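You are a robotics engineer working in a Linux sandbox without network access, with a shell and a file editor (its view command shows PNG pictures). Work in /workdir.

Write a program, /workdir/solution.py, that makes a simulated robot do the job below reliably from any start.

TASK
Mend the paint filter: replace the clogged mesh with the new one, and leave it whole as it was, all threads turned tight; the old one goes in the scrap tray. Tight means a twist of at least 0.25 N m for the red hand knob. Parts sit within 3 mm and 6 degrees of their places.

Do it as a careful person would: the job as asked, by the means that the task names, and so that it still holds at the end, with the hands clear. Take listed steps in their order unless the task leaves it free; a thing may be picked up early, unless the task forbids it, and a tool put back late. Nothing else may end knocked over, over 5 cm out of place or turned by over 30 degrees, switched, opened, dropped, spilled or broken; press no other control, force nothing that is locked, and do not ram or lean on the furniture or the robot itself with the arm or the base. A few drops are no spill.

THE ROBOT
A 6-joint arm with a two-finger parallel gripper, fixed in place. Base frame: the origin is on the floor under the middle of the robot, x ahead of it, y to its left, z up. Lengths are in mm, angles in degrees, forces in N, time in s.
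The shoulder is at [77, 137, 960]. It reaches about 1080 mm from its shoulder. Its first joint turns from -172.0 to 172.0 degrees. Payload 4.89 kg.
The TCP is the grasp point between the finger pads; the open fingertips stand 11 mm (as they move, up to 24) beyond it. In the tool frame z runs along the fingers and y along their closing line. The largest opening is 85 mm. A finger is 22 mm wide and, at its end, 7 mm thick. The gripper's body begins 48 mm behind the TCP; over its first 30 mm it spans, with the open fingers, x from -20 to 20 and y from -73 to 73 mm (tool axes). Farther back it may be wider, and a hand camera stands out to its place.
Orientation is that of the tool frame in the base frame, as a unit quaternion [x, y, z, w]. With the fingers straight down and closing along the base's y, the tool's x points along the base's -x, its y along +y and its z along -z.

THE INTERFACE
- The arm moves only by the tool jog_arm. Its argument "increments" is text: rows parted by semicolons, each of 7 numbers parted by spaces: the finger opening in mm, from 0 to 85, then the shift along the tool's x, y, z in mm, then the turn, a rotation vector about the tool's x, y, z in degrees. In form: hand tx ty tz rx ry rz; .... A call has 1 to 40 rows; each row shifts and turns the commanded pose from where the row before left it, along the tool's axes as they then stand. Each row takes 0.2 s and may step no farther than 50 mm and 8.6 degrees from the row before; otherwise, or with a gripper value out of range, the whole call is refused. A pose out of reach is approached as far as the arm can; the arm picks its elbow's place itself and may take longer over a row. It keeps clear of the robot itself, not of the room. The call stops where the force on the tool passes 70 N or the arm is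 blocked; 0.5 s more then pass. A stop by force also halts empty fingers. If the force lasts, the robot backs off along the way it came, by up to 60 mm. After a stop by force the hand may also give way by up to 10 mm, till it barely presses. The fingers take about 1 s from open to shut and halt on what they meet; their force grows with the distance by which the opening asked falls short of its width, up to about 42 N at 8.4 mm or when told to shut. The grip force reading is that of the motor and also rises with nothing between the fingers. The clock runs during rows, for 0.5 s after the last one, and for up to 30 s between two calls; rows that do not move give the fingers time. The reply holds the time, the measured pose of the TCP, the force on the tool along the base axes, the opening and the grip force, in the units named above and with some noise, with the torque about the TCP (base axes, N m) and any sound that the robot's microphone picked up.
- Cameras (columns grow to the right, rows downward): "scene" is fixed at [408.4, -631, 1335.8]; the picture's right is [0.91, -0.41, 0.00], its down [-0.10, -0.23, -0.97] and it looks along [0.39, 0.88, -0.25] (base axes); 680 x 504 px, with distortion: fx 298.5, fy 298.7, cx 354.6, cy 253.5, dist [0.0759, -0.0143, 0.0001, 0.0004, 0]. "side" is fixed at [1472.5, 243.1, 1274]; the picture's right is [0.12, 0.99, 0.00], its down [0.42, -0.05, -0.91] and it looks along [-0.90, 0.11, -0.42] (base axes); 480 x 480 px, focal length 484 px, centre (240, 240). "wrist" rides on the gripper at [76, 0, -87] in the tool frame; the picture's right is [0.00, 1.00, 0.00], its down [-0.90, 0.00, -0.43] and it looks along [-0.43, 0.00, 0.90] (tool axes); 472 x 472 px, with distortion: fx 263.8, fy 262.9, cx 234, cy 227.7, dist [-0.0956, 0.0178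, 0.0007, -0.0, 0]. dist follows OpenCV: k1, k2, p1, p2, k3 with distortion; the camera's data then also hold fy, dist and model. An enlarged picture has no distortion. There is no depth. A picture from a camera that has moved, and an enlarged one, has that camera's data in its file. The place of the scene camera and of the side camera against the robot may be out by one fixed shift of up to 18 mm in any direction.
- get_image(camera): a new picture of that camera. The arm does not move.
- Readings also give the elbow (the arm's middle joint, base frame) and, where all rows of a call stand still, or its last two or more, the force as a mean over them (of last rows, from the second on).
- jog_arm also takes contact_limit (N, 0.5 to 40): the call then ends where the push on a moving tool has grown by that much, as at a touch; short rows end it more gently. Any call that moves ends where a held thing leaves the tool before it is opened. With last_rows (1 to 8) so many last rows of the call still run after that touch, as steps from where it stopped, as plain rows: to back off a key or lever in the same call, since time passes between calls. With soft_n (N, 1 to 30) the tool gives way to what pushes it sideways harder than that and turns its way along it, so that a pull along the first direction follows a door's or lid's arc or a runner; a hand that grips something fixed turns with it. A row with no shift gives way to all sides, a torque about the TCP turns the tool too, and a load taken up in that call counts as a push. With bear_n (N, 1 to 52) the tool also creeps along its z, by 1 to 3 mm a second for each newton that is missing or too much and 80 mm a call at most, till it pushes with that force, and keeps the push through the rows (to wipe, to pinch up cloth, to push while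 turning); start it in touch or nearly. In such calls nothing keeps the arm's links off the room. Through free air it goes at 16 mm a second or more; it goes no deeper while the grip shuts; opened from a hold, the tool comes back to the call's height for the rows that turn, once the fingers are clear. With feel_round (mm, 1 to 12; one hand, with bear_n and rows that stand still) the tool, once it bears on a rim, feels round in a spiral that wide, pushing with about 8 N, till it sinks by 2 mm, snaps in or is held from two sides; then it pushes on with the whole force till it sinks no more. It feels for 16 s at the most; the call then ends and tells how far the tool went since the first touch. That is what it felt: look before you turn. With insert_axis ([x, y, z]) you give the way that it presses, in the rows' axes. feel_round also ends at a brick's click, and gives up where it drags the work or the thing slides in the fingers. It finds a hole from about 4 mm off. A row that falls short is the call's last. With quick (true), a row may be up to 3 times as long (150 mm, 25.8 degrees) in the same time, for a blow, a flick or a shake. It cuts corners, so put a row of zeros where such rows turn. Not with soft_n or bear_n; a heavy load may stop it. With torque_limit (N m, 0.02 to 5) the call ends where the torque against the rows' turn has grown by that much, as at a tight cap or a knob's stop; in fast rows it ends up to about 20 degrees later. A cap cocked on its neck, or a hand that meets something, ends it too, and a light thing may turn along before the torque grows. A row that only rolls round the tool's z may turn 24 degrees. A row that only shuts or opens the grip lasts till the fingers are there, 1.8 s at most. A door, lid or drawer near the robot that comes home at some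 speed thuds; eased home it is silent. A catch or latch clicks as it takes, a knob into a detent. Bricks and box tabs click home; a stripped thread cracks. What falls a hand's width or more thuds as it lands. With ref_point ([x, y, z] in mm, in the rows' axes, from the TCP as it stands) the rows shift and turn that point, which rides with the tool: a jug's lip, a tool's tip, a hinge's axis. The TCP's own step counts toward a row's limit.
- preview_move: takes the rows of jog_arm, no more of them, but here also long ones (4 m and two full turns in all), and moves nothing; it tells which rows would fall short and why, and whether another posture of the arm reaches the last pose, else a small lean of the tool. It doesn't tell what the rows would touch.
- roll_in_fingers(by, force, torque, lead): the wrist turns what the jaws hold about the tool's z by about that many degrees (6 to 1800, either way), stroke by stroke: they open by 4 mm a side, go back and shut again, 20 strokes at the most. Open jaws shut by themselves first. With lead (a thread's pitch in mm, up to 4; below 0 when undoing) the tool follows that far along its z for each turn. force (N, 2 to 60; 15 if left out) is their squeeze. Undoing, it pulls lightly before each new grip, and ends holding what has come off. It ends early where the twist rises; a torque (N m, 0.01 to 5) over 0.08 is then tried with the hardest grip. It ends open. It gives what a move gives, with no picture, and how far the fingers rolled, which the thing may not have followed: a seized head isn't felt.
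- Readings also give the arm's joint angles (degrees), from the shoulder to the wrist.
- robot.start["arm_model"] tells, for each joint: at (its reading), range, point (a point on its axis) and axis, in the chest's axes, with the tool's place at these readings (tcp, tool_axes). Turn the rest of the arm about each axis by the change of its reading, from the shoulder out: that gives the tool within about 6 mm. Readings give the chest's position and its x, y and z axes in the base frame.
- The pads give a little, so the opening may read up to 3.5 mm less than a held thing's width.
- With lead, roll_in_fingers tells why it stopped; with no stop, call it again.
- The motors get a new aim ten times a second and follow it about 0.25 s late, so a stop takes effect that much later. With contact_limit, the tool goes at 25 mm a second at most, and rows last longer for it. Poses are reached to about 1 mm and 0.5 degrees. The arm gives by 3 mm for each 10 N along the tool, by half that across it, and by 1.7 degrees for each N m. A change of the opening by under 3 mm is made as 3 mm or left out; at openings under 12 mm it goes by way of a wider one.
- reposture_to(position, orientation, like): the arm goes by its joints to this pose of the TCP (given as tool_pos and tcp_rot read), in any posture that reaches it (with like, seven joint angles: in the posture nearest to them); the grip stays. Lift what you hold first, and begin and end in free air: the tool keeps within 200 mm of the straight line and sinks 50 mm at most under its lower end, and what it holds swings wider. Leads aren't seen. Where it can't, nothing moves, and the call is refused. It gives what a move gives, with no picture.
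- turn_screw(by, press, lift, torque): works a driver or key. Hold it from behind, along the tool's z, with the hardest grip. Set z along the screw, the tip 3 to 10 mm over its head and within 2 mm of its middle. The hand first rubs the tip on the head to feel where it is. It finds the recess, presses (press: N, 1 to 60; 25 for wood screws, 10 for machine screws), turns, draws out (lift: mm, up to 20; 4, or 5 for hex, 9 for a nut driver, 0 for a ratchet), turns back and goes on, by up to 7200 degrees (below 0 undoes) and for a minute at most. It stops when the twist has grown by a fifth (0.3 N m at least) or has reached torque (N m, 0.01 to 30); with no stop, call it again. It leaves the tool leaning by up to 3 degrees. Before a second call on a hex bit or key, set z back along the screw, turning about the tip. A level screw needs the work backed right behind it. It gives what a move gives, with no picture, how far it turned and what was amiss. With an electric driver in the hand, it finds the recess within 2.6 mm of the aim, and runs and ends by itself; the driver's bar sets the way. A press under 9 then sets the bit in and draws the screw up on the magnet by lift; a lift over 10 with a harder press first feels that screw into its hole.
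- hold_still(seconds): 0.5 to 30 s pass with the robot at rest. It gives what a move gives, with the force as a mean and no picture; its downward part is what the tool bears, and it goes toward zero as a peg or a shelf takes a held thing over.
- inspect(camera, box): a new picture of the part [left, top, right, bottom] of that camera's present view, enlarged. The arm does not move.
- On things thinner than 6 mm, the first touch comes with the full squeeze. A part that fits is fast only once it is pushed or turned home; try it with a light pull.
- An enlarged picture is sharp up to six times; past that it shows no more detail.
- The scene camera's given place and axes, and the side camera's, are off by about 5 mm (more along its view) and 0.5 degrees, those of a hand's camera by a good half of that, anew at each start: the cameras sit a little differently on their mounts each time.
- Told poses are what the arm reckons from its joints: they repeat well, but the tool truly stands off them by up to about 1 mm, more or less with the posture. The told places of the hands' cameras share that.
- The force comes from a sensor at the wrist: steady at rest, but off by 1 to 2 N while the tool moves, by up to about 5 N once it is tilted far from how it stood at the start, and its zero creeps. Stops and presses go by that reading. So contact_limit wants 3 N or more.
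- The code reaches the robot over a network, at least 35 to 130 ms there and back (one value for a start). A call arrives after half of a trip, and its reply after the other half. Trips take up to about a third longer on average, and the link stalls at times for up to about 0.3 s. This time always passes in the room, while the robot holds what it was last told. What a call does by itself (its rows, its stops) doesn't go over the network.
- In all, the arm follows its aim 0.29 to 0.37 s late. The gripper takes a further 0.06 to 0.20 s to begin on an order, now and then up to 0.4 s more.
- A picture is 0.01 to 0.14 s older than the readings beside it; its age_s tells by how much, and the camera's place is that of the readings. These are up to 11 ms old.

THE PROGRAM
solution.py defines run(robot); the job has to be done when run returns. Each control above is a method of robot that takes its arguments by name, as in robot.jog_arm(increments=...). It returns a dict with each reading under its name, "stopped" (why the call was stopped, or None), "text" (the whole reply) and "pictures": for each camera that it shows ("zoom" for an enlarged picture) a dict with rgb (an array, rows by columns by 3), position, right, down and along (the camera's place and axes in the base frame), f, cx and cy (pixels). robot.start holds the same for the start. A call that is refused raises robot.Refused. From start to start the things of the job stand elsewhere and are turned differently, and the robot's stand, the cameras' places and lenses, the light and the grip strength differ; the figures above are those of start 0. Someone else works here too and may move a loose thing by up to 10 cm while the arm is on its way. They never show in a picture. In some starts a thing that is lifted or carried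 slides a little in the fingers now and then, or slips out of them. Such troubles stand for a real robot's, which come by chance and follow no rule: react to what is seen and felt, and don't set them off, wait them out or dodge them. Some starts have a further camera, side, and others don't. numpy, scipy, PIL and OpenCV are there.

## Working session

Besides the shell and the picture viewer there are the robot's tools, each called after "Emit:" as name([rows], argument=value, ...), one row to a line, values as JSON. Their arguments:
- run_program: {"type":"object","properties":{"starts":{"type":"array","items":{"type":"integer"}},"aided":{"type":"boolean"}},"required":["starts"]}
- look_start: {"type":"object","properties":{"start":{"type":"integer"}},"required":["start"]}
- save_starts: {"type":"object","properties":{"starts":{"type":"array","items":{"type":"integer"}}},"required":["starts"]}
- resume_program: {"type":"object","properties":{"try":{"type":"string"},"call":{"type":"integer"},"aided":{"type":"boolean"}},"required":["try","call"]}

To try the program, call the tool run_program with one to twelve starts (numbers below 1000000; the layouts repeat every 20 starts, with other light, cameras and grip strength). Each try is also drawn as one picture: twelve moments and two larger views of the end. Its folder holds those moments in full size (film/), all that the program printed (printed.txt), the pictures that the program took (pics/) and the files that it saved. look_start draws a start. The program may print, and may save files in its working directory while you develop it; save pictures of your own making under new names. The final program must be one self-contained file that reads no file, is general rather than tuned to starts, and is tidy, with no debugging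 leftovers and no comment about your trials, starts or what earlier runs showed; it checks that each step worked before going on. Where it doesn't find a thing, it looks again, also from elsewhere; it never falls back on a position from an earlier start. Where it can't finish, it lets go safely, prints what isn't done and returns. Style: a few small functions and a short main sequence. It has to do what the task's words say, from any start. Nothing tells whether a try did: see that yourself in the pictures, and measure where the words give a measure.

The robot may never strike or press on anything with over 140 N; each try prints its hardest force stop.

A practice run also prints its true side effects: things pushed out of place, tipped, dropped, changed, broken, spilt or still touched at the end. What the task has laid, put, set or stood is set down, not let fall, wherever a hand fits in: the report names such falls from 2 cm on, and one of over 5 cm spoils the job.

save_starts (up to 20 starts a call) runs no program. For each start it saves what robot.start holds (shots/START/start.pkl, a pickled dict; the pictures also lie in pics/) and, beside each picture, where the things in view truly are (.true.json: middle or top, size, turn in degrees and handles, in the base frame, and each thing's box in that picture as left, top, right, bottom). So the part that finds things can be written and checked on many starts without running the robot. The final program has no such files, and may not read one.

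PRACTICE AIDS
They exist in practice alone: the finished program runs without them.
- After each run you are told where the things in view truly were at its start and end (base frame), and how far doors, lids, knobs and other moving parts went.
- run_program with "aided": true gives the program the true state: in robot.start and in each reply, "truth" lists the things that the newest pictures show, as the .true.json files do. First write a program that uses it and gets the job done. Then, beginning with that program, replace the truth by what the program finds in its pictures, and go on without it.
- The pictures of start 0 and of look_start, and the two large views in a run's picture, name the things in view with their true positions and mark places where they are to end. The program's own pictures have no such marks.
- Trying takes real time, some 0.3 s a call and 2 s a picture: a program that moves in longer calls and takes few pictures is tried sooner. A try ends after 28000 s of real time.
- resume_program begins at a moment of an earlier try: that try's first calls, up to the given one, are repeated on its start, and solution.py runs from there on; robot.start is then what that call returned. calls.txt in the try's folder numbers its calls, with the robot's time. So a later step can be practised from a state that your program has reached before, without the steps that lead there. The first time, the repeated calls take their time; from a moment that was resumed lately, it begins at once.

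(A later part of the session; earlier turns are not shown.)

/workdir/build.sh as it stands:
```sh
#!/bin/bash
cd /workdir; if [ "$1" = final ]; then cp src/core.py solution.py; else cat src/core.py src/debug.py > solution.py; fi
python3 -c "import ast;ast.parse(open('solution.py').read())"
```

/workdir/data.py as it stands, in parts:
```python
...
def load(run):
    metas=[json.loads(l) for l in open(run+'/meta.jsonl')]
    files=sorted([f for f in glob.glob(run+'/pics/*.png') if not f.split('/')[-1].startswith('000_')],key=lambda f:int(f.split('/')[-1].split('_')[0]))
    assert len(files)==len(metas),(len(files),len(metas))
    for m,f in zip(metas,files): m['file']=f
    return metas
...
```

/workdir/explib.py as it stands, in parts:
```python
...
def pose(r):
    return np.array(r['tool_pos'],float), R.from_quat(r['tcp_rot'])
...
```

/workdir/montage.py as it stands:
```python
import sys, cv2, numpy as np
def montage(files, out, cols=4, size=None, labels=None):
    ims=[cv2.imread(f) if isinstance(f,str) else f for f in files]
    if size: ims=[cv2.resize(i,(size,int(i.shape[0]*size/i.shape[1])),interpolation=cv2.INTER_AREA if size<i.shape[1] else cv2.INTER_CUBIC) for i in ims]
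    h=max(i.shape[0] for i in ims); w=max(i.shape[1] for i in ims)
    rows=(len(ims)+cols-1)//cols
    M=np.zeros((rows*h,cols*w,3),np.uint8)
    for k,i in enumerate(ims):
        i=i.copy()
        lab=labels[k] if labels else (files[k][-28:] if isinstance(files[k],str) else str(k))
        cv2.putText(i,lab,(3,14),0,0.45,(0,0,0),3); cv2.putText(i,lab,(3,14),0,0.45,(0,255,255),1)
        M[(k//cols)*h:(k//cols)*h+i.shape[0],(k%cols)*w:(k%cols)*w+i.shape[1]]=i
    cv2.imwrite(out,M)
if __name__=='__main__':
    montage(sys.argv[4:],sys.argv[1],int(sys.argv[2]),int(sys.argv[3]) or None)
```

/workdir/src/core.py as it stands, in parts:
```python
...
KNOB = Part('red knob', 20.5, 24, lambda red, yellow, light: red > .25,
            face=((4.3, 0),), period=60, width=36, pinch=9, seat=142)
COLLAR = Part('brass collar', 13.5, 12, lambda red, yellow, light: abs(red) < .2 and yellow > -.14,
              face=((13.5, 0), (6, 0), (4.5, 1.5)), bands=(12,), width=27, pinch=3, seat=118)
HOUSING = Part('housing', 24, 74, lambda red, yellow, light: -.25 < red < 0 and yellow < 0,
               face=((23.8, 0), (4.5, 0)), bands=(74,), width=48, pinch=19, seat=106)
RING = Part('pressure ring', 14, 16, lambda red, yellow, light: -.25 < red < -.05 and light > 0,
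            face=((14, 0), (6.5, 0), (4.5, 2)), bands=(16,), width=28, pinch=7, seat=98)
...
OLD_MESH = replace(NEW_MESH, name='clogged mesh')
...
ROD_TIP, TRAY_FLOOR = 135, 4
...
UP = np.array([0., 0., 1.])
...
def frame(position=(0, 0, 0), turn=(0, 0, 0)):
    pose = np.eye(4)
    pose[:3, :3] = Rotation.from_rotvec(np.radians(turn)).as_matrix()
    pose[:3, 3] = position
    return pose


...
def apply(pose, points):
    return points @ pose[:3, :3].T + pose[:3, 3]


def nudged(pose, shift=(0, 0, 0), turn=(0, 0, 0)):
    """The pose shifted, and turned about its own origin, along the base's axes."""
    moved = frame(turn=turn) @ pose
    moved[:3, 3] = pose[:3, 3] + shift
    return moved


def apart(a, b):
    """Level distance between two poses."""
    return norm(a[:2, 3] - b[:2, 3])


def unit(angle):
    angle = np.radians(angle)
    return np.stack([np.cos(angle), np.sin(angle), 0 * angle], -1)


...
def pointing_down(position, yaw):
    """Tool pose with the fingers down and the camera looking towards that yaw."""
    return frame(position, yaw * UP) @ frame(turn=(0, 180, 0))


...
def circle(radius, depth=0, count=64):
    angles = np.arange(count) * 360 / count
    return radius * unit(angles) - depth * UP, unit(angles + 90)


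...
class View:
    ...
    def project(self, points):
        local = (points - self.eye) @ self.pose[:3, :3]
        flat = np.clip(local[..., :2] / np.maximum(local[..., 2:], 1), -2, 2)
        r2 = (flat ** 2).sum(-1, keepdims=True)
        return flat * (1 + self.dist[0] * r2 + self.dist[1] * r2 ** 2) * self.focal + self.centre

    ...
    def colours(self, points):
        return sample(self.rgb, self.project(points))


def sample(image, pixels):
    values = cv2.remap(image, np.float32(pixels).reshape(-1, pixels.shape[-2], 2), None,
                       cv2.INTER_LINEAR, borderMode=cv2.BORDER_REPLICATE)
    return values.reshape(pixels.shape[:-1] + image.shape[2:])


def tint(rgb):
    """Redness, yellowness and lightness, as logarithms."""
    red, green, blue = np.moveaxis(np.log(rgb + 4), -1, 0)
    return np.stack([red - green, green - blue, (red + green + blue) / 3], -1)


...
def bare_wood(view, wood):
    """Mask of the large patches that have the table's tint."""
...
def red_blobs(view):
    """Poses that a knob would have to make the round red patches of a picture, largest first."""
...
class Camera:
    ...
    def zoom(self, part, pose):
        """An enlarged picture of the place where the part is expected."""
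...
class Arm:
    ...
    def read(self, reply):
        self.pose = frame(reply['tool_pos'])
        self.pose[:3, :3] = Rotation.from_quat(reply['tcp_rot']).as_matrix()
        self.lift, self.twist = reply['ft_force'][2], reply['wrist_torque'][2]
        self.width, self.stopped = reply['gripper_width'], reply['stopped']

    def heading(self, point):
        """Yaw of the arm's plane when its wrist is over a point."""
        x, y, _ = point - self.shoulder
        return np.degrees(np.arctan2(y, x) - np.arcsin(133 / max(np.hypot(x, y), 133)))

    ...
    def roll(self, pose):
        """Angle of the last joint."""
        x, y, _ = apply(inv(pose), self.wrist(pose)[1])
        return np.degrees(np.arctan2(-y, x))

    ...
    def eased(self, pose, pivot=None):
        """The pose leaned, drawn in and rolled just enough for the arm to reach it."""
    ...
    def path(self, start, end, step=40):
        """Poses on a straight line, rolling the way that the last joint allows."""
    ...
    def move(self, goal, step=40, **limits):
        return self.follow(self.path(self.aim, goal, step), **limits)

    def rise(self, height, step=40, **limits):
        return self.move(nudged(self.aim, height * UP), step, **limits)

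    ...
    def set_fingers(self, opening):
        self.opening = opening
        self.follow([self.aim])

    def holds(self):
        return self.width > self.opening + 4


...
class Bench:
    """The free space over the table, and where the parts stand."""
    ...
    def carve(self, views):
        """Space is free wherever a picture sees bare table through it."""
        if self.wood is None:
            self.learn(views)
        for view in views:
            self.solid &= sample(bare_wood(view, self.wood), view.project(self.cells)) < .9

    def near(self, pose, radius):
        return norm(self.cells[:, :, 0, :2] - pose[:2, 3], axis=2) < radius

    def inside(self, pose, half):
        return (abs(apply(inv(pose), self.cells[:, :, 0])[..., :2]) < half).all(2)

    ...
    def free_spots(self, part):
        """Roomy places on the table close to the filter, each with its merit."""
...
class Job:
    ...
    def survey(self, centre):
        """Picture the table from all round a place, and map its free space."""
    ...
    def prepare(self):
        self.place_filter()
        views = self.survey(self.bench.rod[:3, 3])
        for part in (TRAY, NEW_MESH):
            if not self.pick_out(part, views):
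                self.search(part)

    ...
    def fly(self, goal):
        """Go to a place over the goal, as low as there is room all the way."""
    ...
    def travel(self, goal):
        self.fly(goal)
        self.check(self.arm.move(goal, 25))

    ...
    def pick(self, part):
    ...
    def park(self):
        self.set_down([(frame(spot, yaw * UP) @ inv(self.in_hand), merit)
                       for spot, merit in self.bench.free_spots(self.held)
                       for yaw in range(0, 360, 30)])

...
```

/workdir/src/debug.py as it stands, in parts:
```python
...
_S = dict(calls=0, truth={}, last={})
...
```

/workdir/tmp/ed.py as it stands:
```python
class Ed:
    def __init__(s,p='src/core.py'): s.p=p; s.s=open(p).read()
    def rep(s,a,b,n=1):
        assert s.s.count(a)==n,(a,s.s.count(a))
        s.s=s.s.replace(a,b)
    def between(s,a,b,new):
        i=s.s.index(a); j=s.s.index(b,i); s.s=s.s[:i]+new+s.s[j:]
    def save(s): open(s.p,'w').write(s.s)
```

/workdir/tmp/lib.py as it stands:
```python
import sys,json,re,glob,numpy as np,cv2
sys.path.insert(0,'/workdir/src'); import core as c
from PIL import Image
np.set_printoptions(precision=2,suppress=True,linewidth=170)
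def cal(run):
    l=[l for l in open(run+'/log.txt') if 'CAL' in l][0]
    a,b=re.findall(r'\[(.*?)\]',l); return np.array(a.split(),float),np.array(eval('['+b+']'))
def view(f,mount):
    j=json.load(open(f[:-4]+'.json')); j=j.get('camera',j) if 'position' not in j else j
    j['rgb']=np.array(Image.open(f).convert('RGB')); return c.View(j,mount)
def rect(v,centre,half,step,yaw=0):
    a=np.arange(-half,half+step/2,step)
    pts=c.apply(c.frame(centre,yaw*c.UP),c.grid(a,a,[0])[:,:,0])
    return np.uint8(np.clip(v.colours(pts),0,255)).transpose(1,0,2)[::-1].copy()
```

```bash
cd /workdir && cat > tmp/e2.py <<'E'
import sys; sys.path.insert(0,'tmp')
from ed import Ed
e=Ed()
e.rep('''                arm.rise(6, 2)
                free = arm.pose[2, 3] > before + 3.5
                arm.rise(-6, 2)
''','''                arm.rise(5, 2)
                free = arm.pose[2, 3] > before + 1.5
                arm.rise(-5, 2)
''')
e.rep("        self.unladen = arm.lift\n","")
e.rep("        self.unladen = 0                   # upward force read with the hand empty\n","")
e.rep("        self.lift, self.twist = reply['ft_force'][2], reply['wrist_torque'][2]\n","        self.twist = reply['wrist_torque'][2]\n")
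e.rep('''        """Stand whatever is held on the table, and draw the open hand back."""
        arm = self.arm
        if self.held and arm.holds():
            try:
                self.park()
            except (Mishap, Impasse):
                arm.rise(self.bench.table - arm.aim[2, 3], 3, contact_limit=4)
''','''        """Stand what is held on the table, or else lower it where it is, and draw the hand back."""
        arm = self.arm
        if self.held and arm.holds() and not self.is_threaded():
            with suppress(Mishap, Impasse):
                self.park()
        if self.held and arm.holds():
            arm.rise(self.bench.table - arm.aim[2, 3], 3, contact_limit=4)
''')
e.rep("from dataclasses import","from contextlib import suppress\nfrom dataclasses import")
e.rep('''    def let_go(self):
''','''    def is_threaded(self):
        """Tells whether the rod reaches into the held part."""
        foot = self.arm.pose @ self.in_hand @ frame(-self.held.height * UP)
        return apart(foot, self.bench.rod) < 6 and foot[2, 3] < self.bench.table + ROD_TIP + 2

    def let_go(self):
''')
e.save()
E
python3 tmp/e2.py; ./build.sh; cat > tmp/t10.py <<'E'
import sys; sys.path.insert(0,'tmp')
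from lib import *
for r in sorted(glob.glob('runs/01[456]_*'),key=lambda r:int(r.split('start')[1])):
    L=open(r+'/log.txt').read()
    m=re.findall(r'SEE red knob \w+ \[(.*?)\].*err \[(.*?)\]',L)
    p,e=[np.array(x.split(),float) for x in min(m[:8],key=lambda x:np.linalg.norm(np.array(x[1].split(),float)))]
    knob=p-e
    v=view(sorted(glob.glob(r+'/pics/*_wrist.png'))[2],np.zeros(6))
    print(r[5:],[(b[:3,3]-knob).round().tolist() for b in c.red_blobs(v)[:4]])
E
python3 tmp/t10.py
```

```text
014_start0 [[-15.0, -7.0, 18.0]]
015_start1 [[-5.0, -0.0, -8.0], [224.0, -112.0, 35.0], [78.0, 331.0, -200.0]]
014_start2 [[114.0, -178.0, 82.0], [-28.0, -28.0, 29.0]]
015_start2 [[39.0, 131.0, 272.0], [-10.0, -15.0, 20.0], [37.0, 362.0, -176.0], [414.0, -108.0, -196.0]]
014_start3 [[166.0, 266.0, 207.0], [174.0, -197.0, 88.0], [-10.0, -21.0, 21.0], [46.0, 444.0, -167.0]]
014_start4 [[-14.0, -9.0, 20.0]]
014_start5 [[149.0, -196.0, 90.0], [17.0, 31.0, -56.0], [-49.0, 466.0, -171.0]]
015_start5 [[-7.0, -23.0, 34.0], [215.0, -164.0, 78.0], [-82.0, 446.0, -170.0]]
015_start6 [[8.0, -24.0, 29.0], [260.0, -166.0, 76.0], [38.0, 387.0, -181.0]]
014_start7 [[27.0, 241.0, 240.0], [-12.0, -11.0, 13.0], [211.0, -130.0, 18.0], [-1.0, 410.0, -187.0]]
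015_start9 [[-4.0, -1.0, 12.0], [221.0, -105.0, 69.0], [17.0, 349.0, -209.0]]
015_start10 [[80.0, 140.0, 270.0], [-8.0, -16.0, 31.0], [-11.0, 400.0, -182.0]]
015_start11 [[1.0, -14.0, 17.0], [252.0, -145.0, 53.0], [5.0, 257.0, -188.0]]
015_start12 [[5.0, -5.0, 10.0], [268.0, -110.0, 58.0], [-54.0, 384.0, -177.0]]
015_start13 [[-11.0, -16.0, 29.0], [201.0, -143.0, 71.0], [-57.0, 325.0, -173.0]]
015_start14 [[2.0, -20.0, 21.0], [249.0, -163.0, 58.0], [-71.0, 301.0, -187.0]]
014_start15 [[-41.0, 30.0, 47.0]]
015_start16 [[0.0, -18.0, 22.0], [243.0, -146.0, 62.0], [-99.0, 361.0, -174.0]]
015_start18 [[106.0, 243.0, 229.0], [186.0, -163.0, 68.0], [-7.0, -11.0, 10.0], [70.0, 424.0, -231.0]]
014_start19 [[-19.0, -14.0, 23.0], [-68.0, 70.0, -218.0]]
016_start20 [[204.0, -103.0, 79.0], [0.0, 1.0, 18.0], [124.0, 344.0, -225.0], [289.0, -135.0, -339.0]]
016_start21 [[-5.0, -6.0, 15.0], [184.0, 442.0, 206.0], [224.0, -112.0, 47.0], [92.0, 355.0, -231.0]]
016_start22 [[-15.0, -19.0, 33.0]]
016_start23 [[2.0, -26.0, 31.0], [243.0, -166.0, 69.0], [265.0, 349.0, 173.0], [16.0, 433.0, -183.0]]
016_start24 [[-3.0, -6.0, 10.0], [224.0, -112.0, 70.0], [2.0, 275.0, -203.0], [313.0, -127.0, -338.0]]
016_start25 [[-2.0, -20.0, 27.0], [219.0, -165.0, 74.0], [-73.0, 440.0, -168.0]]
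016_start26 [[7.0, -20.0, 25.0], [262.0, -162.0, 66.0], [37.0, 394.0, -186.0]]
016_start27 [[205.0, -105.0, 67.0], [-2.0, -0.0, 4.0], [-36.0, 399.0, -198.0]]
016_start28 [[4.0, -17.0, 26.0], [261.0, -144.0, 64.0], [194.0, -105.0, -235.0], [52.0, 402.0, -197.0]]
016_start29 [[-4.0, -3.0, 12.0], [222.0, -107.0, 69.0], [18.0, 352.0, -219.0], [286.0, -100.0, -314.0]]
016_start30 [[-7.0, -20.0, 41.0], [211.0, -144.0, 66.0], [-13.0, 381.0, -158.0]]
016_start31 [[4.0, -16.0, 24.0], [248.0, -148.0, 69.0], [10.0, 254.0, -176.0]]
```

```bash
cd /workdir && cat > src/exp_drop.py <<'E'

def run(robot):
    import json
    job = Job(robot); job.prepare()
    arm, bench = job.arm, job.bench
    rng = np.random.default_rng(int(abs(bench.rod[0, 3] * 1000)))
    names = {KNOB: 'red hand knob', COLLAR: 'brass seal collar', HOUSING: 'filter housing', RING: 'white pressure ring', OLD_MESH: 'clogged'}
    np.save('solid0.npy', bench.solid)
    out = []
    for part in (KNOB, COLLAR, HOUSING, RING, OLD_MESH):
        try:
            job.pick(part)
            spot = bench.free_spots(part)[0][0]
            tool = arm.eased(frame(spot + 150 * UP, rng.uniform(0, 360) * UP) @ inv(job.in_hand))
            job.travel(tool)
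            arm.move(nudged(arm.aim, -rng.uniform(0, 60) * UP, rng.uniform(8, 35) * unit(rng.uniform(0, 360))))
            job.held = None
            arm.set_fingers(85)
        except Mishap as m:
            print(m); job.held = None; arm.set_fingers(85); spot = arm.aim[:3, 3]
        bench.poses.pop(part)
        robot.hold_still(seconds=4)
        c0 = _S['calls']
        job.survey(spot)
        t = [v for k, v in _S['truth'].items() if names[part] in k][0]
        print(part.name, 'dropped at', spot, {k: v for k, v in t.items() if k != 'box'})
        centre = np.array(t['centre'])
        rec = dict(part=part.name, spot=list(spot), truth=t, survey=c0)
        if centre[2] > 700 and norm(centre[:2] - bench.rod[:2, 3]) < 400:
            bench.solid[bench.near(frame(centre), 45), :int((centre[2] - bench.table) * 2 / 5) + 1] = True
            guess = frame(centre + part.height / 2 * UP)
            for k, turn in enumerate(np.linspace(-157, 157, 8) * (-1 if arm.roll(arm.aim) < 0 else 1)):
                yaw = arm.heading(centre) + turn
                job.fly(arm.eased(pointing_down(centre + 80 * UP - 60 * unit(yaw), yaw), centre))
                job.camera.zoom(part, guess)
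            job.fly(arm.eased(pointing_down(centre + 80 * UP + 70 * unit(yaw), yaw), centre))
            job.camera.zoom(part, guess)
        out.append(rec)
        json.dump(out, open('drops.json', 'w'))
E
cat src/core.py src/exp_drop.py src/debug.py > solution.py; python3 -c "
import json;print(json.load(open('shots/0/pics/000_wrist.true.json')) if 0 else open([f for f in __import__('glob').glob('shots/0/**/*true.json',recursive=True)][0]).read()[:2500])"
```

```text
{"time_s": 0.0, "things": [{"name": "new mesh", "centre": [758.0, 515.0, 760.0], "size": [30.0, 30.0, 50.0], "yaw": -160.0, "tilt": 0, "foot_top_z": [735.0, 785.0], "box": [454, 266, 479, 285]}, {"name": "filter housing", "centre": [660.0, 375.0, 804.0], "size": [48.0, 48.0, 74.0], "yaw": 0.0, "tilt": 0, "foot_top_z": [767.0, 841.0], "box": [399, 214, 458, 263]}, {"name": "brass seal collar", "centre": [660.0, 375.0, 847.0], "size": [27.0, 27.0, 12.0], "yaw": 0.0, "tilt": 0, "foot_top_z": [841.0, 853.0], "box": [433, 240, 454, 259]}, {"name": "red hand knob", "centre": [660.0, 375.0, 865.0], "size": [41.0, 36.0, 24.0], "yaw": 0.0, "tilt": 0, "foot_top_z": [853.0, 877.0], "box": [439, 243, 474, 274]}, {"name": "scrap tray", "top": [826.0, 295.0, 739.0], "size": [120.0, 100.0], "yaw": 3.0}, {"name": "steel upright", "centre": [400.0, 310.0, 827.0], "size": [35.0, 48.0, 185.0], "yaw": 0.0, "tilt": 0, "foot_top_z": [735.0, 920.0], "box": [378, -4, 484, 74]}, {"name": "upright socket box", "centre": [305.0, 238.0, 790.0], "size": [58.0, 40.0, 110.0], "yaw": 0.0, "tilt": 0, "foot_top_z": [735.0, 845.0], "box": [344, -24, 399, -1]}, {"name": "steel upright", "centre": [310.0, 310.0, 827.0], "size": [35.0, 48.0, 185.0], "yaw": 0.0, "tilt": 0, "foot_top_z": [735.0, 920.0], "box": [393, -21, 452, -2]}, {"name": "steel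 upright", "centre": [400.0, 400.0, 827.0], "size": [35.0, 48.0, 185.0], "yaw": 0.0, "tilt": 0, "foot_top_z": [735.0, 920.0], "box": [440, 53, 484, 73]}]}
```

Emit:
run_program(starts=[0,1,3,5,6,9,11,13], aided=true)

```text
start 0: the program crashed; ended at 545 s after 249 calls; force stops 0; side effects: none; picture: runs/017_start0/film.png
truly, at the start (base frame, mm): new mesh middle [758.0, 515.0, 760.0], turned -160.0 degrees; filter housing middle [660.0, 375.0, 804.0], turned 0.0 degrees; brass seal collar middle [660.0, 375.0, 847.0], turned 0.0 degrees; red hand knob middle [660.0, 375.0, 865.0], turned 0.0 degrees; scrap tray top [826.0, 295.0, 739.0], turned 3.0 degrees; steel upright middle [400.0, 310.0, 827.0], turned 0.0 degrees; upright socket box middle [305.0, 238.0, 790.0], turned 0.0 degrees; steel upright middle [310.0, 310.0, 827.0], turned 0.0 degrees; steel upright middle [400.0, 400.0, 827.0], turned 0.0 degrees
truly, at the end (base frame, mm): new mesh middle [758.0, 515.0, 760.0], turned -160.0 degrees; white pressure ring middle [661.0, 375.0, 825.0], turned 0.0 degrees; filter housing middle [662.0, 374.0, 812.0], turned 0.0 degrees; brass seal collar middle [663.0, 526.0, 741.0], turned 18.0 degrees; red hand knob middle [626.0, 227.0, 753.0], turned -41.0 degrees; clogged mesh middle [661.0, 375.0, 792.0], turned 0.0 degrees; scrap tray top [826.0, 295.0, 739.0], turned 3.0 degrees; steel upright middle [400.0, 310.0, 827.0], turned 0.0 degrees; steel upright middle [400.0, 400.0, 827.0], turned 0.0 degrees; steel upright middle [310.0, 310.0, 827.0], turned 0.0 degrees; scrap tray middle [826.0, 295.0, 750.0], turned 3.0 degrees; steel upright middle [310.0, 400.0, 827.0], turned 0.0 degrees; rock wool slab middle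 [355.0, 510.0, 826.0], turned 0.0 degrees; upright socket box middle [305.0, 238.0, 790.0], turned 0.0 degrees
red knob dropped at [658.5 270.  758.5] {'name': 'red hand knob', 'centre': [626.0, 227.0, 753.0], 'size': [41.0, 36.0, 24.0], 'yaw': -41.0, 'tilt': 90, 'foot_top_z': [726.0, 780.0]}
brass collar dropped at [658.5 480.  746.5] {'name': 'brass seal collar', 'centre': [663.0, 526.0, 741.0], 'size': [27.0, 27.0, 12.0], 'yaw': 18.0, 'tilt': 180, 'foot_top_z': [735.0, 747.0]}
the housing slipped out of the fingers
housing dropped at [658.4 374.9 924.5] {'name': 'filter housing', 'centre': [662.0, 374.0, 812.0], 'size': [48.0, 48.0, 74.0], 'yaw': 0.0, 'tilt': 2, 'foot_top_z': [774.0, 850.0]}
Traceback (most recent call last):
  File "solution.py", line 1099, in run
    _run(_Robot(robot))
    ~~~~^^^^^^^^^^^^^^^
  File "solution.py", line 1014, in run
    job.pick(part)
    ~~~~~~~~^^^^^^
  File "solution.py", line 782, in pick
    self.reach_for(part)
    ~~~~~~~~~~~~~~^^^^^^
  File "solution.py", line 758, in reach_for
    raise Impasse(f'the hand has no room at the {part.name}')
<run_path>.Impasse: the hand has no room at the pressure ring

start 1: the program ran to its end; ended at 648 s after 297 calls; force stops 0; side effects: pf spacer on the floor; pf bowl on the floor; pf knob on the floor; pf old was dropped, not set down; picture: runs/017_start1/film.png
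truly, at the start (base frame, mm): new mesh middle [589.0, 519.0, 760.0], turned -92.0 degrees; filter housing middle [660.0, 375.0, 804.0], turned 0.0 degrees; brass seal collar middle [660.0, 375.0, 847.0], turned 0.0 degrees; red hand knob middle [660.0, 375.0, 865.0], turned 0.0 degrees; scrap tray top [852.0, 349.0, 739.0], turned -14.0 degrees
truly, at the end (base frame, mm): new mesh middle [589.0, 519.0, 760.0], turned -92.0 degrees; filter housing middle [308.0, 506.0, 24.0], turned -148.0 degrees; brass seal collar middle [660.0, 463.0, 741.0], turned 101.0 degrees; red hand knob middle [257.0, 439.0, 12.0], turned 0.0 degrees; clogged mesh middle [455.0, 246.0, 750.0], turned -166.0 degrees; scrap tray top [852.0, 349.0, 739.0], turned -14.0 degrees; steel upright middle [400.0, 310.0, 827.0], turned 0.0 degrees; steel upright middle [310.0, 310.0, 827.0], turned 0.0 degrees; upright socket box middle [305.0, 238.0, 790.0], turned 0.0 degrees; steel upright middle [400.0, 400.0, 827.0], turned 0.0 degrees; steel upright middle [310.0, 400.0, 827.0], turned 0.0 degrees; rock wool slab middle [355.0, 510.0, 826.0], turned 0.0 degrees
red knob dropped at [659.1 270.1 760.1] {'name': 'red hand knob', 'centre': [260.0, 439.0, 12.0], 'size': [41.0, 36.0, 24.0], 'yaw': 0.0, 'tilt': 0, 'foot_top_z': [0.0, 24.0]}
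brass collar dropped at [659.1 480.1 748.1] {'name': 'brass seal collar', 'centre': [660.0, 463.0, 741.0], 'size': [27.0, 27.0, 12.0], 'yaw': 101.0, 'tilt': 0, 'foot_top_z': [735.0, 747.0]}
housing dropped at [659.1 270.1 810.1] {'name': 'filter housing', 'centre': [308.0, 506.0, 24.0], 'size': [48.0, 48.0, 74.0], 'yaw': -148.0, 'tilt': 90, 'foot_top_z': [-10.0, 57.0]}
pressure ring dropped at [659.1 270.1 752.1] {'name': 'white pressure ring', 'centre': [1491.0, -1499.0, 14.0], 'size': [28.0, 28.0, 16.0], 'yaw': 32.0, 'tilt': 90, 'foot_top_z': [-5.0, 33.0]}
clogged mesh dropped at [659.1 270.1 786.1] {'name': 'clogged mesh', 'centre': [455.0, 246.0, 750.0], 'size': [30.0, 30.0, 50.0], 'yaw': -166.0, 'tilt': 90, 'foot_top_z': [729.0, 771.0]}

start 3: the program ran to its end; ended at 689 s after 315 calls; force stops 0; side effects: pf old on the floor; pf knob on the floor; pf old was dropped, not set down; picture: runs/017_start3/film.png
truly, at the start (base frame, mm): new mesh middle [403.0, 711.0, 760.0], turned 132.0 degrees; filter housing middle [560.0, 525.0, 804.0], turned 0.0 degrees; brass seal collar middle [560.0, 525.0, 847.0], turned 0.0 degrees; red hand knob middle [560.0, 525.0, 865.0], turned 0.0 degrees; scrap tray top [721.0, 519.0, 739.0], turned 10.0 degrees
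truly, at the end (base frame, mm): new mesh middle [403.0, 711.0, 760.0], turned 132.0 degrees; white pressure ring middle [538.0, 643.0, 743.0], turned 10.0 degrees; filter housing middle [561.0, 435.0, 759.0], turned -111.0 degrees; brass seal collar middle [498.0, 393.0, 741.0], turned 167.0 degrees; red hand knob middle [113.0, 721.0, 12.0], turned 143.0 degrees; clogged mesh middle [455.0, 215.0, 15.0], turned 13.0 degrees; scrap tray top [721.0, 519.0, 739.0], turned 10.0 degrees; steel upright middle [300.0, 460.0, 827.0], turned 0.0 degrees; steel upright middle [300.0, 550.0, 827.0], turned 0.0 degrees; steel upright middle [210.0, 460.0, 827.0], turned 0.0 degrees; steel upright middle [210.0, 550.0, 827.0], turned 0.0 degrees; rock wool slab middle [255.0, 660.0, 826.0], turned 0.0 degrees; upright socket box middle [205.0, 388.0, 790.0], turned 0.0 degrees; scrap tray middle [721.0, 519.0, 750.0], turned 10.0 degrees
red knob dropped at [560.  420.3 758.4] {'name': 'red hand knob', 'centre': [113.0, 721.0, 12.0], 'size': [41.0, 36.0, 24.0], 'yaw': 143.0, 'tilt': 180, 'foot_top_z': [0.0, 24.0]}
brass collar dropped at [560.  420.3 746.4] {'name': 'brass seal collar', 'centre': [498.0, 393.0, 741.0], 'size': [27.0, 27.0, 12.0], 'yaw': 167.0, 'tilt': 0, 'foot_top_z': [735.0, 747.0]}
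housing dropped at [605.  420.3 808.4] {'name': 'filter housing', 'centre': [561.0, 435.0, 759.0], 'size': [48.0, 48.0, 74.0], 'yaw': -111.0, 'tilt': 90, 'foot_top_z': [725.0, 792.0]}
pressure ring dropped at [560.  630.3 750.4] {'name': 'white pressure ring', 'centre': [538.0, 643.0, 743.0], 'size': [28.0, 28.0, 16.0], 'yaw': 10.0, 'tilt': 180, 'foot_top_z': [735.0, 751.0]}
clogged mesh dropped at [425.  495.3 784.4] {'name': 'clogged mesh', 'centre': [455.0, 215.0, 15.0], 'size': [30.0, 30.0, 50.0], 'yaw': 13.0, 'tilt': 90, 'foot_top_z': [-4.0, 34.0]}

start 5: the program ran to its end; ended at 705 s after 333 calls; force stops 0; side effects: pf bowl on the floor; pf old was dropped, not set down; picture: runs/017_start5/film.png
truly, at the start (base frame, mm): new mesh middle [437.0, 487.0, 760.0], turned 32.0 degrees; filter housing middle [610.0, 525.0, 804.0], turned 0.0 degrees; brass seal collar middle [610.0, 525.0, 847.0], turned 0.0 degrees; red hand knob middle [610.0, 525.0, 865.0], turned 0.0 degrees; scrap tray top [789.0, 624.0, 739.0], turned -20.0 degrees; steel upright middle [350.0, 460.0, 827.0], turned 0.0 degrees
truly, at the end (base frame, mm): new mesh middle [437.0, 487.0, 760.0], turned 32.0 degrees; white pressure ring middle [644.0, 406.0, 743.0], turned -114.0 degrees; filter housing middle [145.0, -651.0, 37.0], turned 69.0 degrees; brass seal collar middle [522.0, 641.0, 741.0], turned -101.0 degrees; red hand knob middle [580.0, 426.0, 747.0], turned -160.0 degrees; clogged mesh middle [429.0, 803.0, 750.0], turned -8.0 degrees; scrap tray top [789.0, 624.0, 739.0], turned -20.0 degrees; rock wool slab middle [305.0, 660.0, 826.0], turned 0.0 degrees; steel upright middle [350.0, 550.0, 827.0], turned 0.0 degrees; steel upright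 middle [260.0, 550.0, 827.0], turned 0.0 degrees; leaflet middle [603.0, 901.0, 868.0], turned -8.0 degrees; steel upright middle [350.0, 460.0, 827.0], turned 0.0 degrees; steel upright middle [260.0, 460.0, 827.0], turned 0.0 degrees
red knob dropped at [608.5 419.6 758.8] {'name': 'red hand knob', 'centre': [580.0, 426.0, 747.0], 'size': [41.0, 36.0, 24.0], 'yaw': -160.0, 'tilt': 0, 'foot_top_z': [735.0, 759.0]}
brass collar dropped at [533.5 629.6 746.8] {'name': 'brass seal collar', 'centre': [522.0, 641.0, 741.0], 'size': [27.0, 27.0, 12.0], 'yaw': -101.0, 'tilt': 0, 'foot_top_z': [735.0, 747.0]}
housing dropped at [668.5 419.6 808.8] {'name': 'filter housing', 'centre': [145.0, -651.0, 37.0], 'size': [48.0, 48.0, 74.0], 'yaw': 69.0, 'tilt': 180, 'foot_top_z': [0.0, 74.0]}
pressure ring dropped at [668.5 419.6 750.8] {'name': 'white pressure ring', 'centre': [644.0, 406.0, 743.0], 'size': [28.0, 28.0, 16.0], 'yaw': -114.0, 'tilt': 180, 'foot_top_z': [735.0, 751.0]}
clogged mesh dropped at [653.5 644.6 784.8] {'name': 'clogged mesh', 'centre': [429.0, 803.0, 750.0], 'size': [30.0, 30.0, 50.0], 'yaw': -8.0, 'tilt': 90, 'foot_top_z': [732.0, 768.0]}

start 6: the program ran to its end; ended at 736 s after 350 calls; force stops 0; side effects: pf old was dropped, not set down; picture: runs/017_start6/film.png
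truly, at the start (base frame, mm): new mesh middle [374.0, 420.0, 760.0], turned -30.0 degrees; filter housing middle [510.0, 525.0, 804.0], turned 0.0 degrees; brass seal collar middle [510.0, 525.0, 847.0], turned 0.0 degrees; red hand knob middle [510.0, 525.0, 865.0], turned 0.0 degrees; scrap tray top [688.0, 534.0, 739.0], turned 16.0 degrees; scrap tray middle [688.0, 534.0, 750.0], turned 16.0 degrees; steel upright middle [250.0, 460.0, 827.0], turned 0.0 degrees; black leakage switch middle [828.0, 480.0, 772.0], turned 0.0 degrees
truly, at the end (base frame, mm): new mesh middle [374.0, 420.0, 760.0], turned -30.0 degrees; white pressure ring middle [559.0, 365.0, 749.0], turned 129.0 degrees; filter housing middle [515.0, 646.0, 772.0], turned 106.0 degrees; brass seal collar middle [507.0, 458.0, 741.0], turned 149.0 degrees; red hand knob middle [520.0, 719.0, 753.0], turned -80.0 degrees; clogged mesh middle [471.0, 638.0, 749.0], turned 42.0 degrees; scrap tray top [688.0, 534.0, 739.0], turned 16.0 degrees; steel upright middle [250.0, 550.0, 827.0], turned 0.0 degrees; rock wool slab middle [205.0, 660.0, 826.0], turned 0.0 degrees; steel upright middle [250.0, 460.0, 827.0], turned 0.0 degrees; steel upright middle [160.0, 550.0, 827.0], turned 0.0 degrees; steel upright middle [160.0, 460.0, 827.0], turned 0.0 degrees; leaflet middle [584.0, 870.0, 868.0], turned 19.0 degrees
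red knob dropped at [511.5 629.6 759. ] {'name': 'red hand knob', 'centre': [520.0, 719.0, 753.0], 'size': [41.0, 36.0, 24.0], 'yaw': -80.0, 'tilt': 90, 'foot_top_z': [726.0, 780.0]}
brass collar dropped at [511.5 419.6 747. ] {'name': 'brass seal collar', 'centre': [507.0, 458.0, 741.0], 'size': [27.0, 27.0, 12.0], 'yaw': 149.0, 'tilt': 180, 'foot_top_z': [735.0, 747.0]}
housing dropped at [511.5 629.6 809. ] {'name': 'filter housing', 'centre': [515.0, 646.0, 772.0], 'size': [48.0, 48.0, 74.0], 'yaw': 106.0, 'tilt': 0, 'foot_top_z': [735.0, 809.0]}
pressure ring dropped at [586.5 419.6 751. ] {'name': 'white pressure ring', 'centre': [559.0, 365.0, 749.0], 'size': [28.0, 28.0, 16.0], 'yaw': 129.0, 'tilt': 90, 'foot_top_z': [729.0, 769.0]}
clogged mesh dropped at [421.5 629.6 785. ] {'name': 'clogged mesh', 'centre': [471.0, 638.0, 749.0], 'size': [30.0, 30.0, 50.0], 'yaw': 42.0, 'tilt': 90, 'foot_top_z': [731.0, 768.0]}

start 9: the program ran to its end; ended at 768 s after 350 calls; force stops 0; side effects: pf old was dropped, not set down; picture: runs/017_start9/film.png
truly, at the start (base frame, mm): new mesh middle [606.0, 455.0, 760.0], turned -38.0 degrees; filter housing middle [610.0, 375.0, 804.0], turned 0.0 degrees; brass seal collar middle [610.0, 375.0, 847.0], turned 0.0 degrees; red hand knob middle [610.0, 375.0, 865.0], turned 0.0 degrees; scrap tray top [803.0, 322.0, 739.0], turned 8.0 degrees; steel upright middle [350.0, 310.0, 827.0], turned 0.0 degrees; steel upright middle [350.0, 400.0, 827.0], turned 0.0 degrees; steel upright middle [260.0, 310.0, 827.0], turned 0.0 degrees; steel upright middle [260.0, 400.0, 827.0], turned 0.0 degrees; rock wool slab middle [305.0, 510.0, 826.0], turned 0.0 degrees; upright socket box middle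 [255.0, 238.0, 790.0], turned 0.0 degrees
truly, at the end (base frame, mm): new mesh middle [606.0, 455.0, 760.0], turned -38.0 degrees; white pressure ring middle [542.0, 228.0, 743.0], turned -116.0 degrees; filter housing middle [458.0, 277.0, 759.0], turned -31.0 degrees; brass seal collar middle [651.0, 317.0, 741.0], turned -167.0 degrees; red hand knob middle [298.0, 262.0, 747.0], turned 77.0 degrees; clogged mesh middle [783.0, 546.0, 750.0], turned -42.0 degrees; scrap tray top [803.0, 322.0, 739.0], turned 8.0 degrees; leaflet middle [650.0, 699.0, 868.0], turned 19.0 degrees; white blanking piece middle [915.0, 470.0, 746.0], turned 0.0 degrees; scrap tray middle [803.0, 322.0, 750.0], turned 8.0 degrees; black leakage switch middle [928.0, 330.0, 772.0], turned 0.0 degrees; surge protector base middle [998.0, 470.0, 763.0], turned 0.0 degrees; red main switch middle [998.0, 360.0, 772.0], turned 0.0 degrees
red knob dropped at [610.2 271.1 759.2] {'name': 'red hand knob', 'centre': [298.0, 262.0, 747.0], 'size': [41.0, 36.0, 24.0], 'yaw': 77.0, 'tilt': 180, 'foot_top_z': [735.0, 759.0]}
brass collar dropped at [610.2 271.1 747.2] {'name': 'brass seal collar', 'centre': [651.0, 317.0, 741.0], 'size': [27.0, 27.0, 12.0], 'yaw': -167.0, 'tilt': 180, 'foot_top_z': [735.0, 747.0]}
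housing dropped at [550.2 271.1 809.2] {'name': 'filter housing', 'centre': [458.0, 277.0, 759.0], 'size': [48.0, 48.0, 74.0], 'yaw': -31.0, 'tilt': 90, 'foot_top_z': [729.0, 789.0]}
pressure ring dropped at [595.2 271.1 751.2] {'name': 'white pressure ring', 'centre': [542.0, 228.0, 743.0], 'size': [28.0, 28.0, 16.0], 'yaw': -116.0, 'tilt': 180, 'foot_top_z': [735.0, 751.0]}
clogged mesh dropped at [685.2 481.1 785.2] {'name': 'clogged mesh', 'centre': [783.0, 546.0, 750.0], 'size': [30.0, 30.0, 50.0], 'yaw': -42.0, 'tilt': 90, 'foot_top_z': [729.0, 771.0]}

start 11: the program ran to its end; ended at 697 s after 333 calls; force stops 0; side effects: pf old on the floor; pf old was dropped, not set down; picture: runs/017_start11/film.png
truly, at the start (base frame, mm): new mesh middle [454.0, 470.0, 760.0], turned -98.0 degrees; filter housing middle [560.0, 475.0, 804.0], turned 0.0 degrees; brass seal collar middle [560.0, 475.0, 847.0], turned 0.0 degrees; red hand knob middle [560.0, 475.0, 865.0], turned 0.0 degrees; scrap tray top [742.0, 482.0, 739.0], turned 8.0 degrees
truly, at the end (base frame, mm): new mesh middle [454.0, 470.0, 760.0], turned -98.0 degrees; white pressure ring middle [558.0, 341.0, 743.0], turned 117.0 degrees; filter housing middle [475.0, 319.0, 759.0], turned -136.0 degrees; brass seal collar middle [422.0, 338.0, 741.0], turned 106.0 degrees; red hand knob middle [594.0, 379.0, 747.0], turned 49.0 degrees; clogged mesh middle [881.0, -390.0, 15.0], turned -164.0 degrees; scrap tray top [742.0, 482.0, 739.0], turned 8.0 degrees; scrap tray middle [742.0, 482.0, 750.0], turned 8.0 degrees; black leakage switch middle [878.0, 430.0, 772.0], turned 0.0 degrees; orange surge cartridge middle [915.0, 350.0, 760.0], turned 0.0 degrees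; orange surge cartridge middle [955.0, 350.0, 760.0], turned 0.0 degrees; red main switch middle [948.0, 460.0, 772.0], turned 0.0 degrees; white blanking piece middle [865.0, 570.0, 746.0], turned 0.0 degrees
red knob dropped at [561.3 368.8 759.2] {'name': 'red hand knob', 'centre': [550.0, 405.0, 747.0], 'size': [41.0, 36.0, 24.0], 'yaw': 25.0, 'tilt': 180, 'foot_top_z': [735.0, 759.0]}
brass collar dropped at [441.3 383.8 747.2] {'name': 'brass seal collar', 'centre': [422.0, 338.0, 741.0], 'size': [27.0, 27.0, 12.0], 'yaw': 106.0, 'tilt': 180, 'foot_top_z': [735.0, 747.0]}
housing dropped at [636.3 368.8 809.2] {'name': 'filter housing', 'centre': [475.0, 319.0, 759.0], 'size': [48.0, 48.0, 74.0], 'yaw': -136.0, 'tilt': 90, 'foot_top_z': [728.0, 789.0]}
pressure ring dropped at [576.3 368.8 751.2] {'name': 'white pressure ring', 'centre': [558.0, 341.0, 743.0], 'size': [28.0, 28.0, 16.0], 'yaw': 117.0, 'tilt': 180, 'foot_top_z': [735.0, 751.0]}
clogged mesh dropped at [666.3 353.8 785.2] {'name': 'clogged mesh', 'centre': [881.0, -390.0, 15.0], 'size': [30.0, 30.0, 50.0], 'yaw': -164.0, 'tilt': 90, 'foot_top_z': [-4.0, 34.0]}

start 13: the program ran to its end; ended at 766 s after 351 calls; force stops 0; side effects: pf old was dropped, not set down; picture: runs/017_start13/film.png
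truly, at the start (base frame, mm): new mesh middle [698.0, 378.0, 760.0], turned 86.0 degrees; filter housing middle [660.0, 475.0, 804.0], turned 0.0 degrees; brass seal collar middle [660.0, 475.0, 847.0], turned 0.0 degrees; red hand knob middle [660.0, 475.0, 865.0], turned 0.0 degrees; scrap tray top [845.0, 438.0, 739.0], turned -22.0 degrees; steel upright middle [310.0, 500.0, 827.0], turned 0.0 degrees; steel upright middle [310.0, 410.0, 827.0], turned 0.0 degrees; rock wool slab middle [355.0, 610.0, 826.0], turned 0.0 degrees; steel upright middle [400.0, 500.0, 827.0], turned 0.0 degrees; steel upright middle [400.0, 410.0, 827.0], turned 0.0 degrees; upright socket box middle [305.0, 338.0, 790.0], turned 0.0 degrees; leaflet middle [55.0, 789.0, 868.0], turned 0.0 degrees; short top track middle [60.0, 347.0, 748.0], turned 0.0 degrees
truly, at the end (base frame, mm): new mesh middle [698.0, 378.0, 760.0], turned 86.0 degrees; white pressure ring middle [521.0, 512.0, 743.0], turned 33.0 degrees; filter housing middle [573.0, 310.0, 759.0], turned -38.0 degrees; brass seal collar middle [684.0, 568.0, 741.0], turned -72.0 degrees; red hand knob middle [547.0, 528.0, 751.0], turned -17.0 degrees; clogged mesh middle [590.0, 609.0, 750.0], turned 13.0 degrees; scrap tray top [845.0, 438.0, 739.0], turned -22.0 degrees; steel upright middle [400.0, 500.0, 827.0], turned 0.0 degrees; steel upright middle [400.0, 410.0, 827.0], turned 0.0 degrees; rock wool slab middle [355.0, 610.0, 826.0], turned 0.0 degrees; leaflet middle [636.0, 778.0, 868.0], turned 18.0 degrees; steel upright middle [310.0, 500.0, 827.0], turned 0.0 degrees; steel upright middle [310.0, 410.0, 827.0], turned 0.0 degrees; upright socket box middle [305.0, 338.0, 790.0], turned 0.0 degrees
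red knob dropped at [659.  578.8 758.6] {'name': 'red hand knob', 'centre': [547.0, 528.0, 751.0], 'size': [41.0, 36.0, 24.0], 'yaw': -16.0, 'tilt': 48, 'foot_top_z': [730.0, 773.0]}
brass collar dropped at [659.  578.8 746.6] {'name': 'brass seal collar', 'centre': [684.0, 568.0, 741.0], 'size': [27.0, 27.0, 12.0], 'yaw': -72.0, 'tilt': 0, 'foot_top_z': [735.0, 747.0]}
housing dropped at [614.  368.8 808.6] {'name': 'filter housing', 'centre': [573.0, 310.0, 759.0], 'size': [48.0, 48.0, 74.0], 'yaw': -38.0, 'tilt': 90, 'foot_top_z': [725.0, 792.0]}
pressure ring dropped at [524.  443.8 750.6] {'name': 'white pressure ring', 'centre': [521.0, 512.0, 743.0], 'size': [28.0, 28.0, 16.0], 'yaw': 33.0, 'tilt': 180, 'foot_top_z': [735.0, 751.0]}
clogged mesh dropped at [599.  593.8 784.6] {'name': 'clogged mesh', 'centre': [590.0, 609.0, 750.0], 'size': [30.0, 30.0, 50.0], 'yaw': 13.0, 'tilt': 90, 'foot_top_z': [732.0, 769.0]}
```

```bash
cd /workdir && cat > tmp/drops.py <<'E'
import sys; sys.path.insert(0,'tmp')
from lib import *
P={p.name:p for p in (c.KNOB,c.COLLAR,c.HOUSING,c.RING,c.NEW_MESH,c.OLD_MESH,c.TRAY)}
def cases():
    for r in sorted(glob.glob('runs/017_*')):
        k,mount=cal(r)
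        files=sorted(glob.glob(r+'/pics/*_wrist.png')+glob.glob(r+'/pics/*_zoom.png'))[1:]
        # call number of each picture
        calls=[int(l.split()[0].rstrip(':.')) for l in open(r+'/calls.txt') if 'get_image' in l or 'inspect' in l]
        assert len(calls)==len(files),(len(calls),len(files))
        first=[f for f,n in zip(files,calls) if 'wrist' in f and n>25][:8]
        for d in json.load(open(r+'/drops.json')):
            later=[f for f,n in zip(files,calls) if n>d['survey']]
            if d['truth']['centre'][2]<700 or d['truth']['centre'][2]>800: continue
            yield dict(d,run=r,mount=mount,knob=k,wide=later[:8],close=later[8:17],first=first)
if __name__=='__main__':
    fs=[]
    for d in cases():
        print(d['run'],d['part'],d['truth']['centre'],d['truth']['tilt'],d['truth']['yaw'],d['close'][-1])
        fs.append(d['close'][-1])
    import os; os.system('python3 montage.py tmp/m.png 8 190 '+' '.join(fs))
E
head -5 runs/017_start1/calls.txt | cut -c1-150; python3 tmp/drops.py
```

```text
1 0.1 s get_image
2 1.4 s jog_arm
3 4.5 s jog_arm
4 4.6 s get_image
5 4.7 s inspect
runs/017_start0 red knob [626.0, 227.0, 753.0] 90 -41.0 runs/017_start0/pics/188_zoom.png
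runs/017_start0 brass collar [663.0, 526.0, 741.0] 180 18.0 runs/017_start0/pics/242_zoom.png
runs/017_start1 brass collar [660.0, 463.0, 741.0] 0 101.0 runs/017_start1/pics/222_zoom.png
runs/017_start1 clogged mesh [455.0, 246.0, 750.0] 90 -166.0 runs/017_start1/pics/341_zoom.png
runs/017_start11 red knob [550.0, 405.0, 747.0] 180 25.0 runs/017_start11/pics/186_zoom.png
runs/017_start11 brass collar [422.0, 338.0, 741.0] 180 106.0 runs/017_start11/pics/240_zoom.png
runs/017_start11 housing [475.0, 319.0, 759.0] 90 -136.0 runs/017_start11/pics/293_zoom.png
runs/017_start11 pressure ring [558.0, 341.0, 743.0] 180 117.0 runs/017_start11/pics/345_zoom.png
runs/017_start13 red knob [547.0, 528.0, 751.0] 48 -16.0 runs/017_start13/pics/187_zoom.png
runs/017_start13 brass collar [684.0, 568.0, 741.0] 0 -72.0 runs/017_start13/pics/241_zoom.png
runs/017_start13 housing [573.0, 310.0, 759.0] 90 -38.0 runs/017_start13/pics/294_zoom.png
runs/017_start13 pressure ring [521.0, 512.0, 743.0] 180 33.0 runs/017_start13/pics/346_zoom.png
runs/017_start13 clogged mesh [590.0, 609.0, 750.0] 90 13.0 runs/017_start13/pics/398_zoom.png
runs/017_start3 brass collar [498.0, 393.0, 741.0] 0 167.0 runs/017_start3/pics/222_zoom.png
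runs/017_start3 housing [561.0, 435.0, 759.0] 90 -111.0 runs/017_start3/pics/275_zoom.png
runs/017_start3 pressure ring [538.0, 643.0, 743.0] 180 10.0 runs/017_start3/pics/328_zoom.png
runs/017_start5 red knob [580.0, 426.0, 747.0] 0 -160.0 runs/017_start5/pics/187_zoom.png
runs/017_start5 brass collar [522.0, 641.0, 741.0] 0 -101.0 runs/017_start5/pics/241_zoom.png
runs/017_start5 pressure ring [644.0, 406.0, 743.0] 180 -114.0 runs/017_start5/pics/327_zoom.png
runs/017_start5 clogged mesh [429.0, 803.0, 750.0] 90 -8.0 runs/017_start5/pics/379_zoom.png
runs/017_start6 red knob [520.0, 719.0, 753.0] 90 -80.0 runs/017_start6/pics/185_zoom.png
runs/017_start6 brass collar [507.0, 458.0, 741.0] 180 149.0 runs/017_start6/pics/239_zoom.png
runs/017_start6 housing [515.0, 646.0, 772.0] 0 106.0 runs/017_start6/pics/292_zoom.png
runs/017_start6 pressure ring [559.0, 365.0, 749.0] 90 129.0 runs/017_start6/pics/344_zoom.png
runs/017_start6 clogged mesh [471.0, 638.0, 749.0] 90 42.0 runs/017_start6/pics/396_zoom.png
runs/017_start9 red knob [298.0, 262.0, 747.0] 180 77.0 runs/017_start9/pics/187_zoom.png
runs/017_start9 brass collar [651.0, 317.0, 741.0] 180 -167.0 runs/017_start9/pics/241_zoom.png
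runs/017_start9 housing [458.0, 277.0, 759.0] 90 -31.0 runs/017_start9/pics/294_zoom.png
runs/017_start9 pressure ring [542.0, 228.0, 743.0] 180 -116.0 runs/017_start9/pics/346_zoom.png
runs/017_start9 clogged mesh [783.0, 546.0, 750.0] 90 -42.0 runs/017_start9/pics/398_zoom.png
```

View /workdir/tmp/m.png

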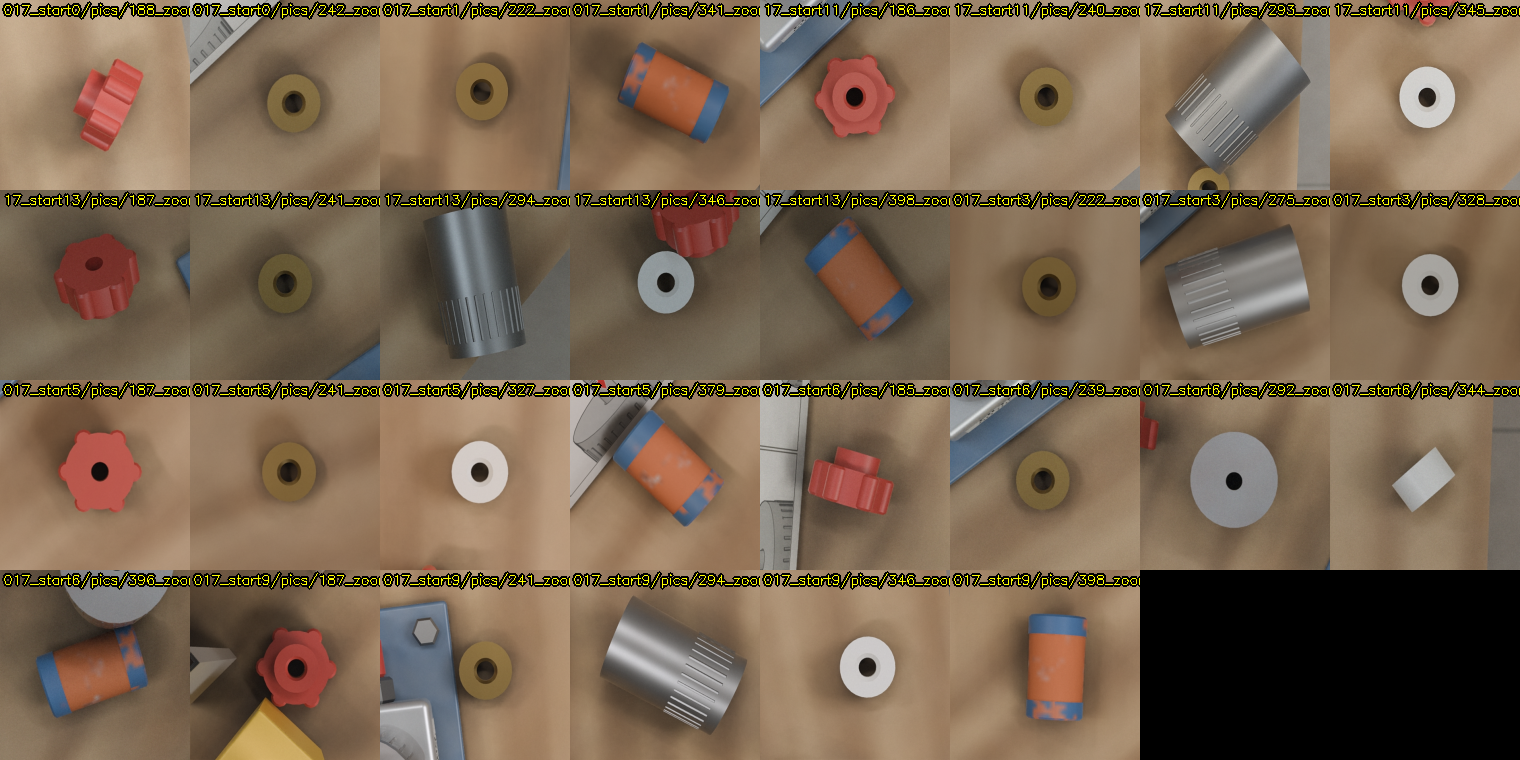

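```bash
cd /workdir && cat > tmp/t11.py <<'E'
import sys; sys.path.insert(0,'tmp')
from drops import *
ims=[]; out={}
for d in cases():
    t=d['truth']
    b=c.Bench(c.frame(d['knob'])); b.solid=np.load(d['run']+'/solid0.npy')
    first=[view(f,d['mount']) for f in d['first']]
    around=c.apply(b.rod,np.array([c.circle(r)[0] for r in range(90,160,10)]))
    b.wood=np.median([c.tint(v.colours(around)) for v in first],(0,1,2))
    views=[view(f,d['mount']) for f in d['wide']]
    cells=b.cells[:,:,2]
    bare=np.array([c.sample(c.bare_wood(v,b.wood),v.project(cells))>.9 for v in views])
    b.carve(views)
    new=(bare.sum(0)<=1)&~b.solid[:,:,2]
    new&=~b.inside(b.plate if b.plate is not None else b.rod,(90,90)) if 0 else True
    im=np.zeros(new.shape+(3,),np.uint8); im[b.solid[:,:,2]]=90; im[new]=(0,0,255); im[(bare.sum(0)==0)&new]=(0,255,255)
    k=np.rint((np.array(t['centre'])-b.cells[0,0,0])/5).astype(int)
    im=cv2.resize(im,None,fx=2,fy=2,interpolation=cv2.INTER_NEAREST); cv2.circle(im,(int(k[1]*2+1),int(k[0]*2+1)),18,(0,255,0))
    cv2.putText(im,d['run'][9:]+d['part'][-7:]+str(t['tilt']),(0,12),0,.5,(255,255,255))
    if t['tilt'] not in (0,180): ims.append(im)
ims+=[ims[0]*0]*(-len(ims)%5)
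cv2.imwrite('tmp/m.png',np.vstack([np.hstack(ims[i:i+5]) for i in range(0,len(ims),5)]))
E
python3 tmp/t11.py
```

```text
(no output)
```

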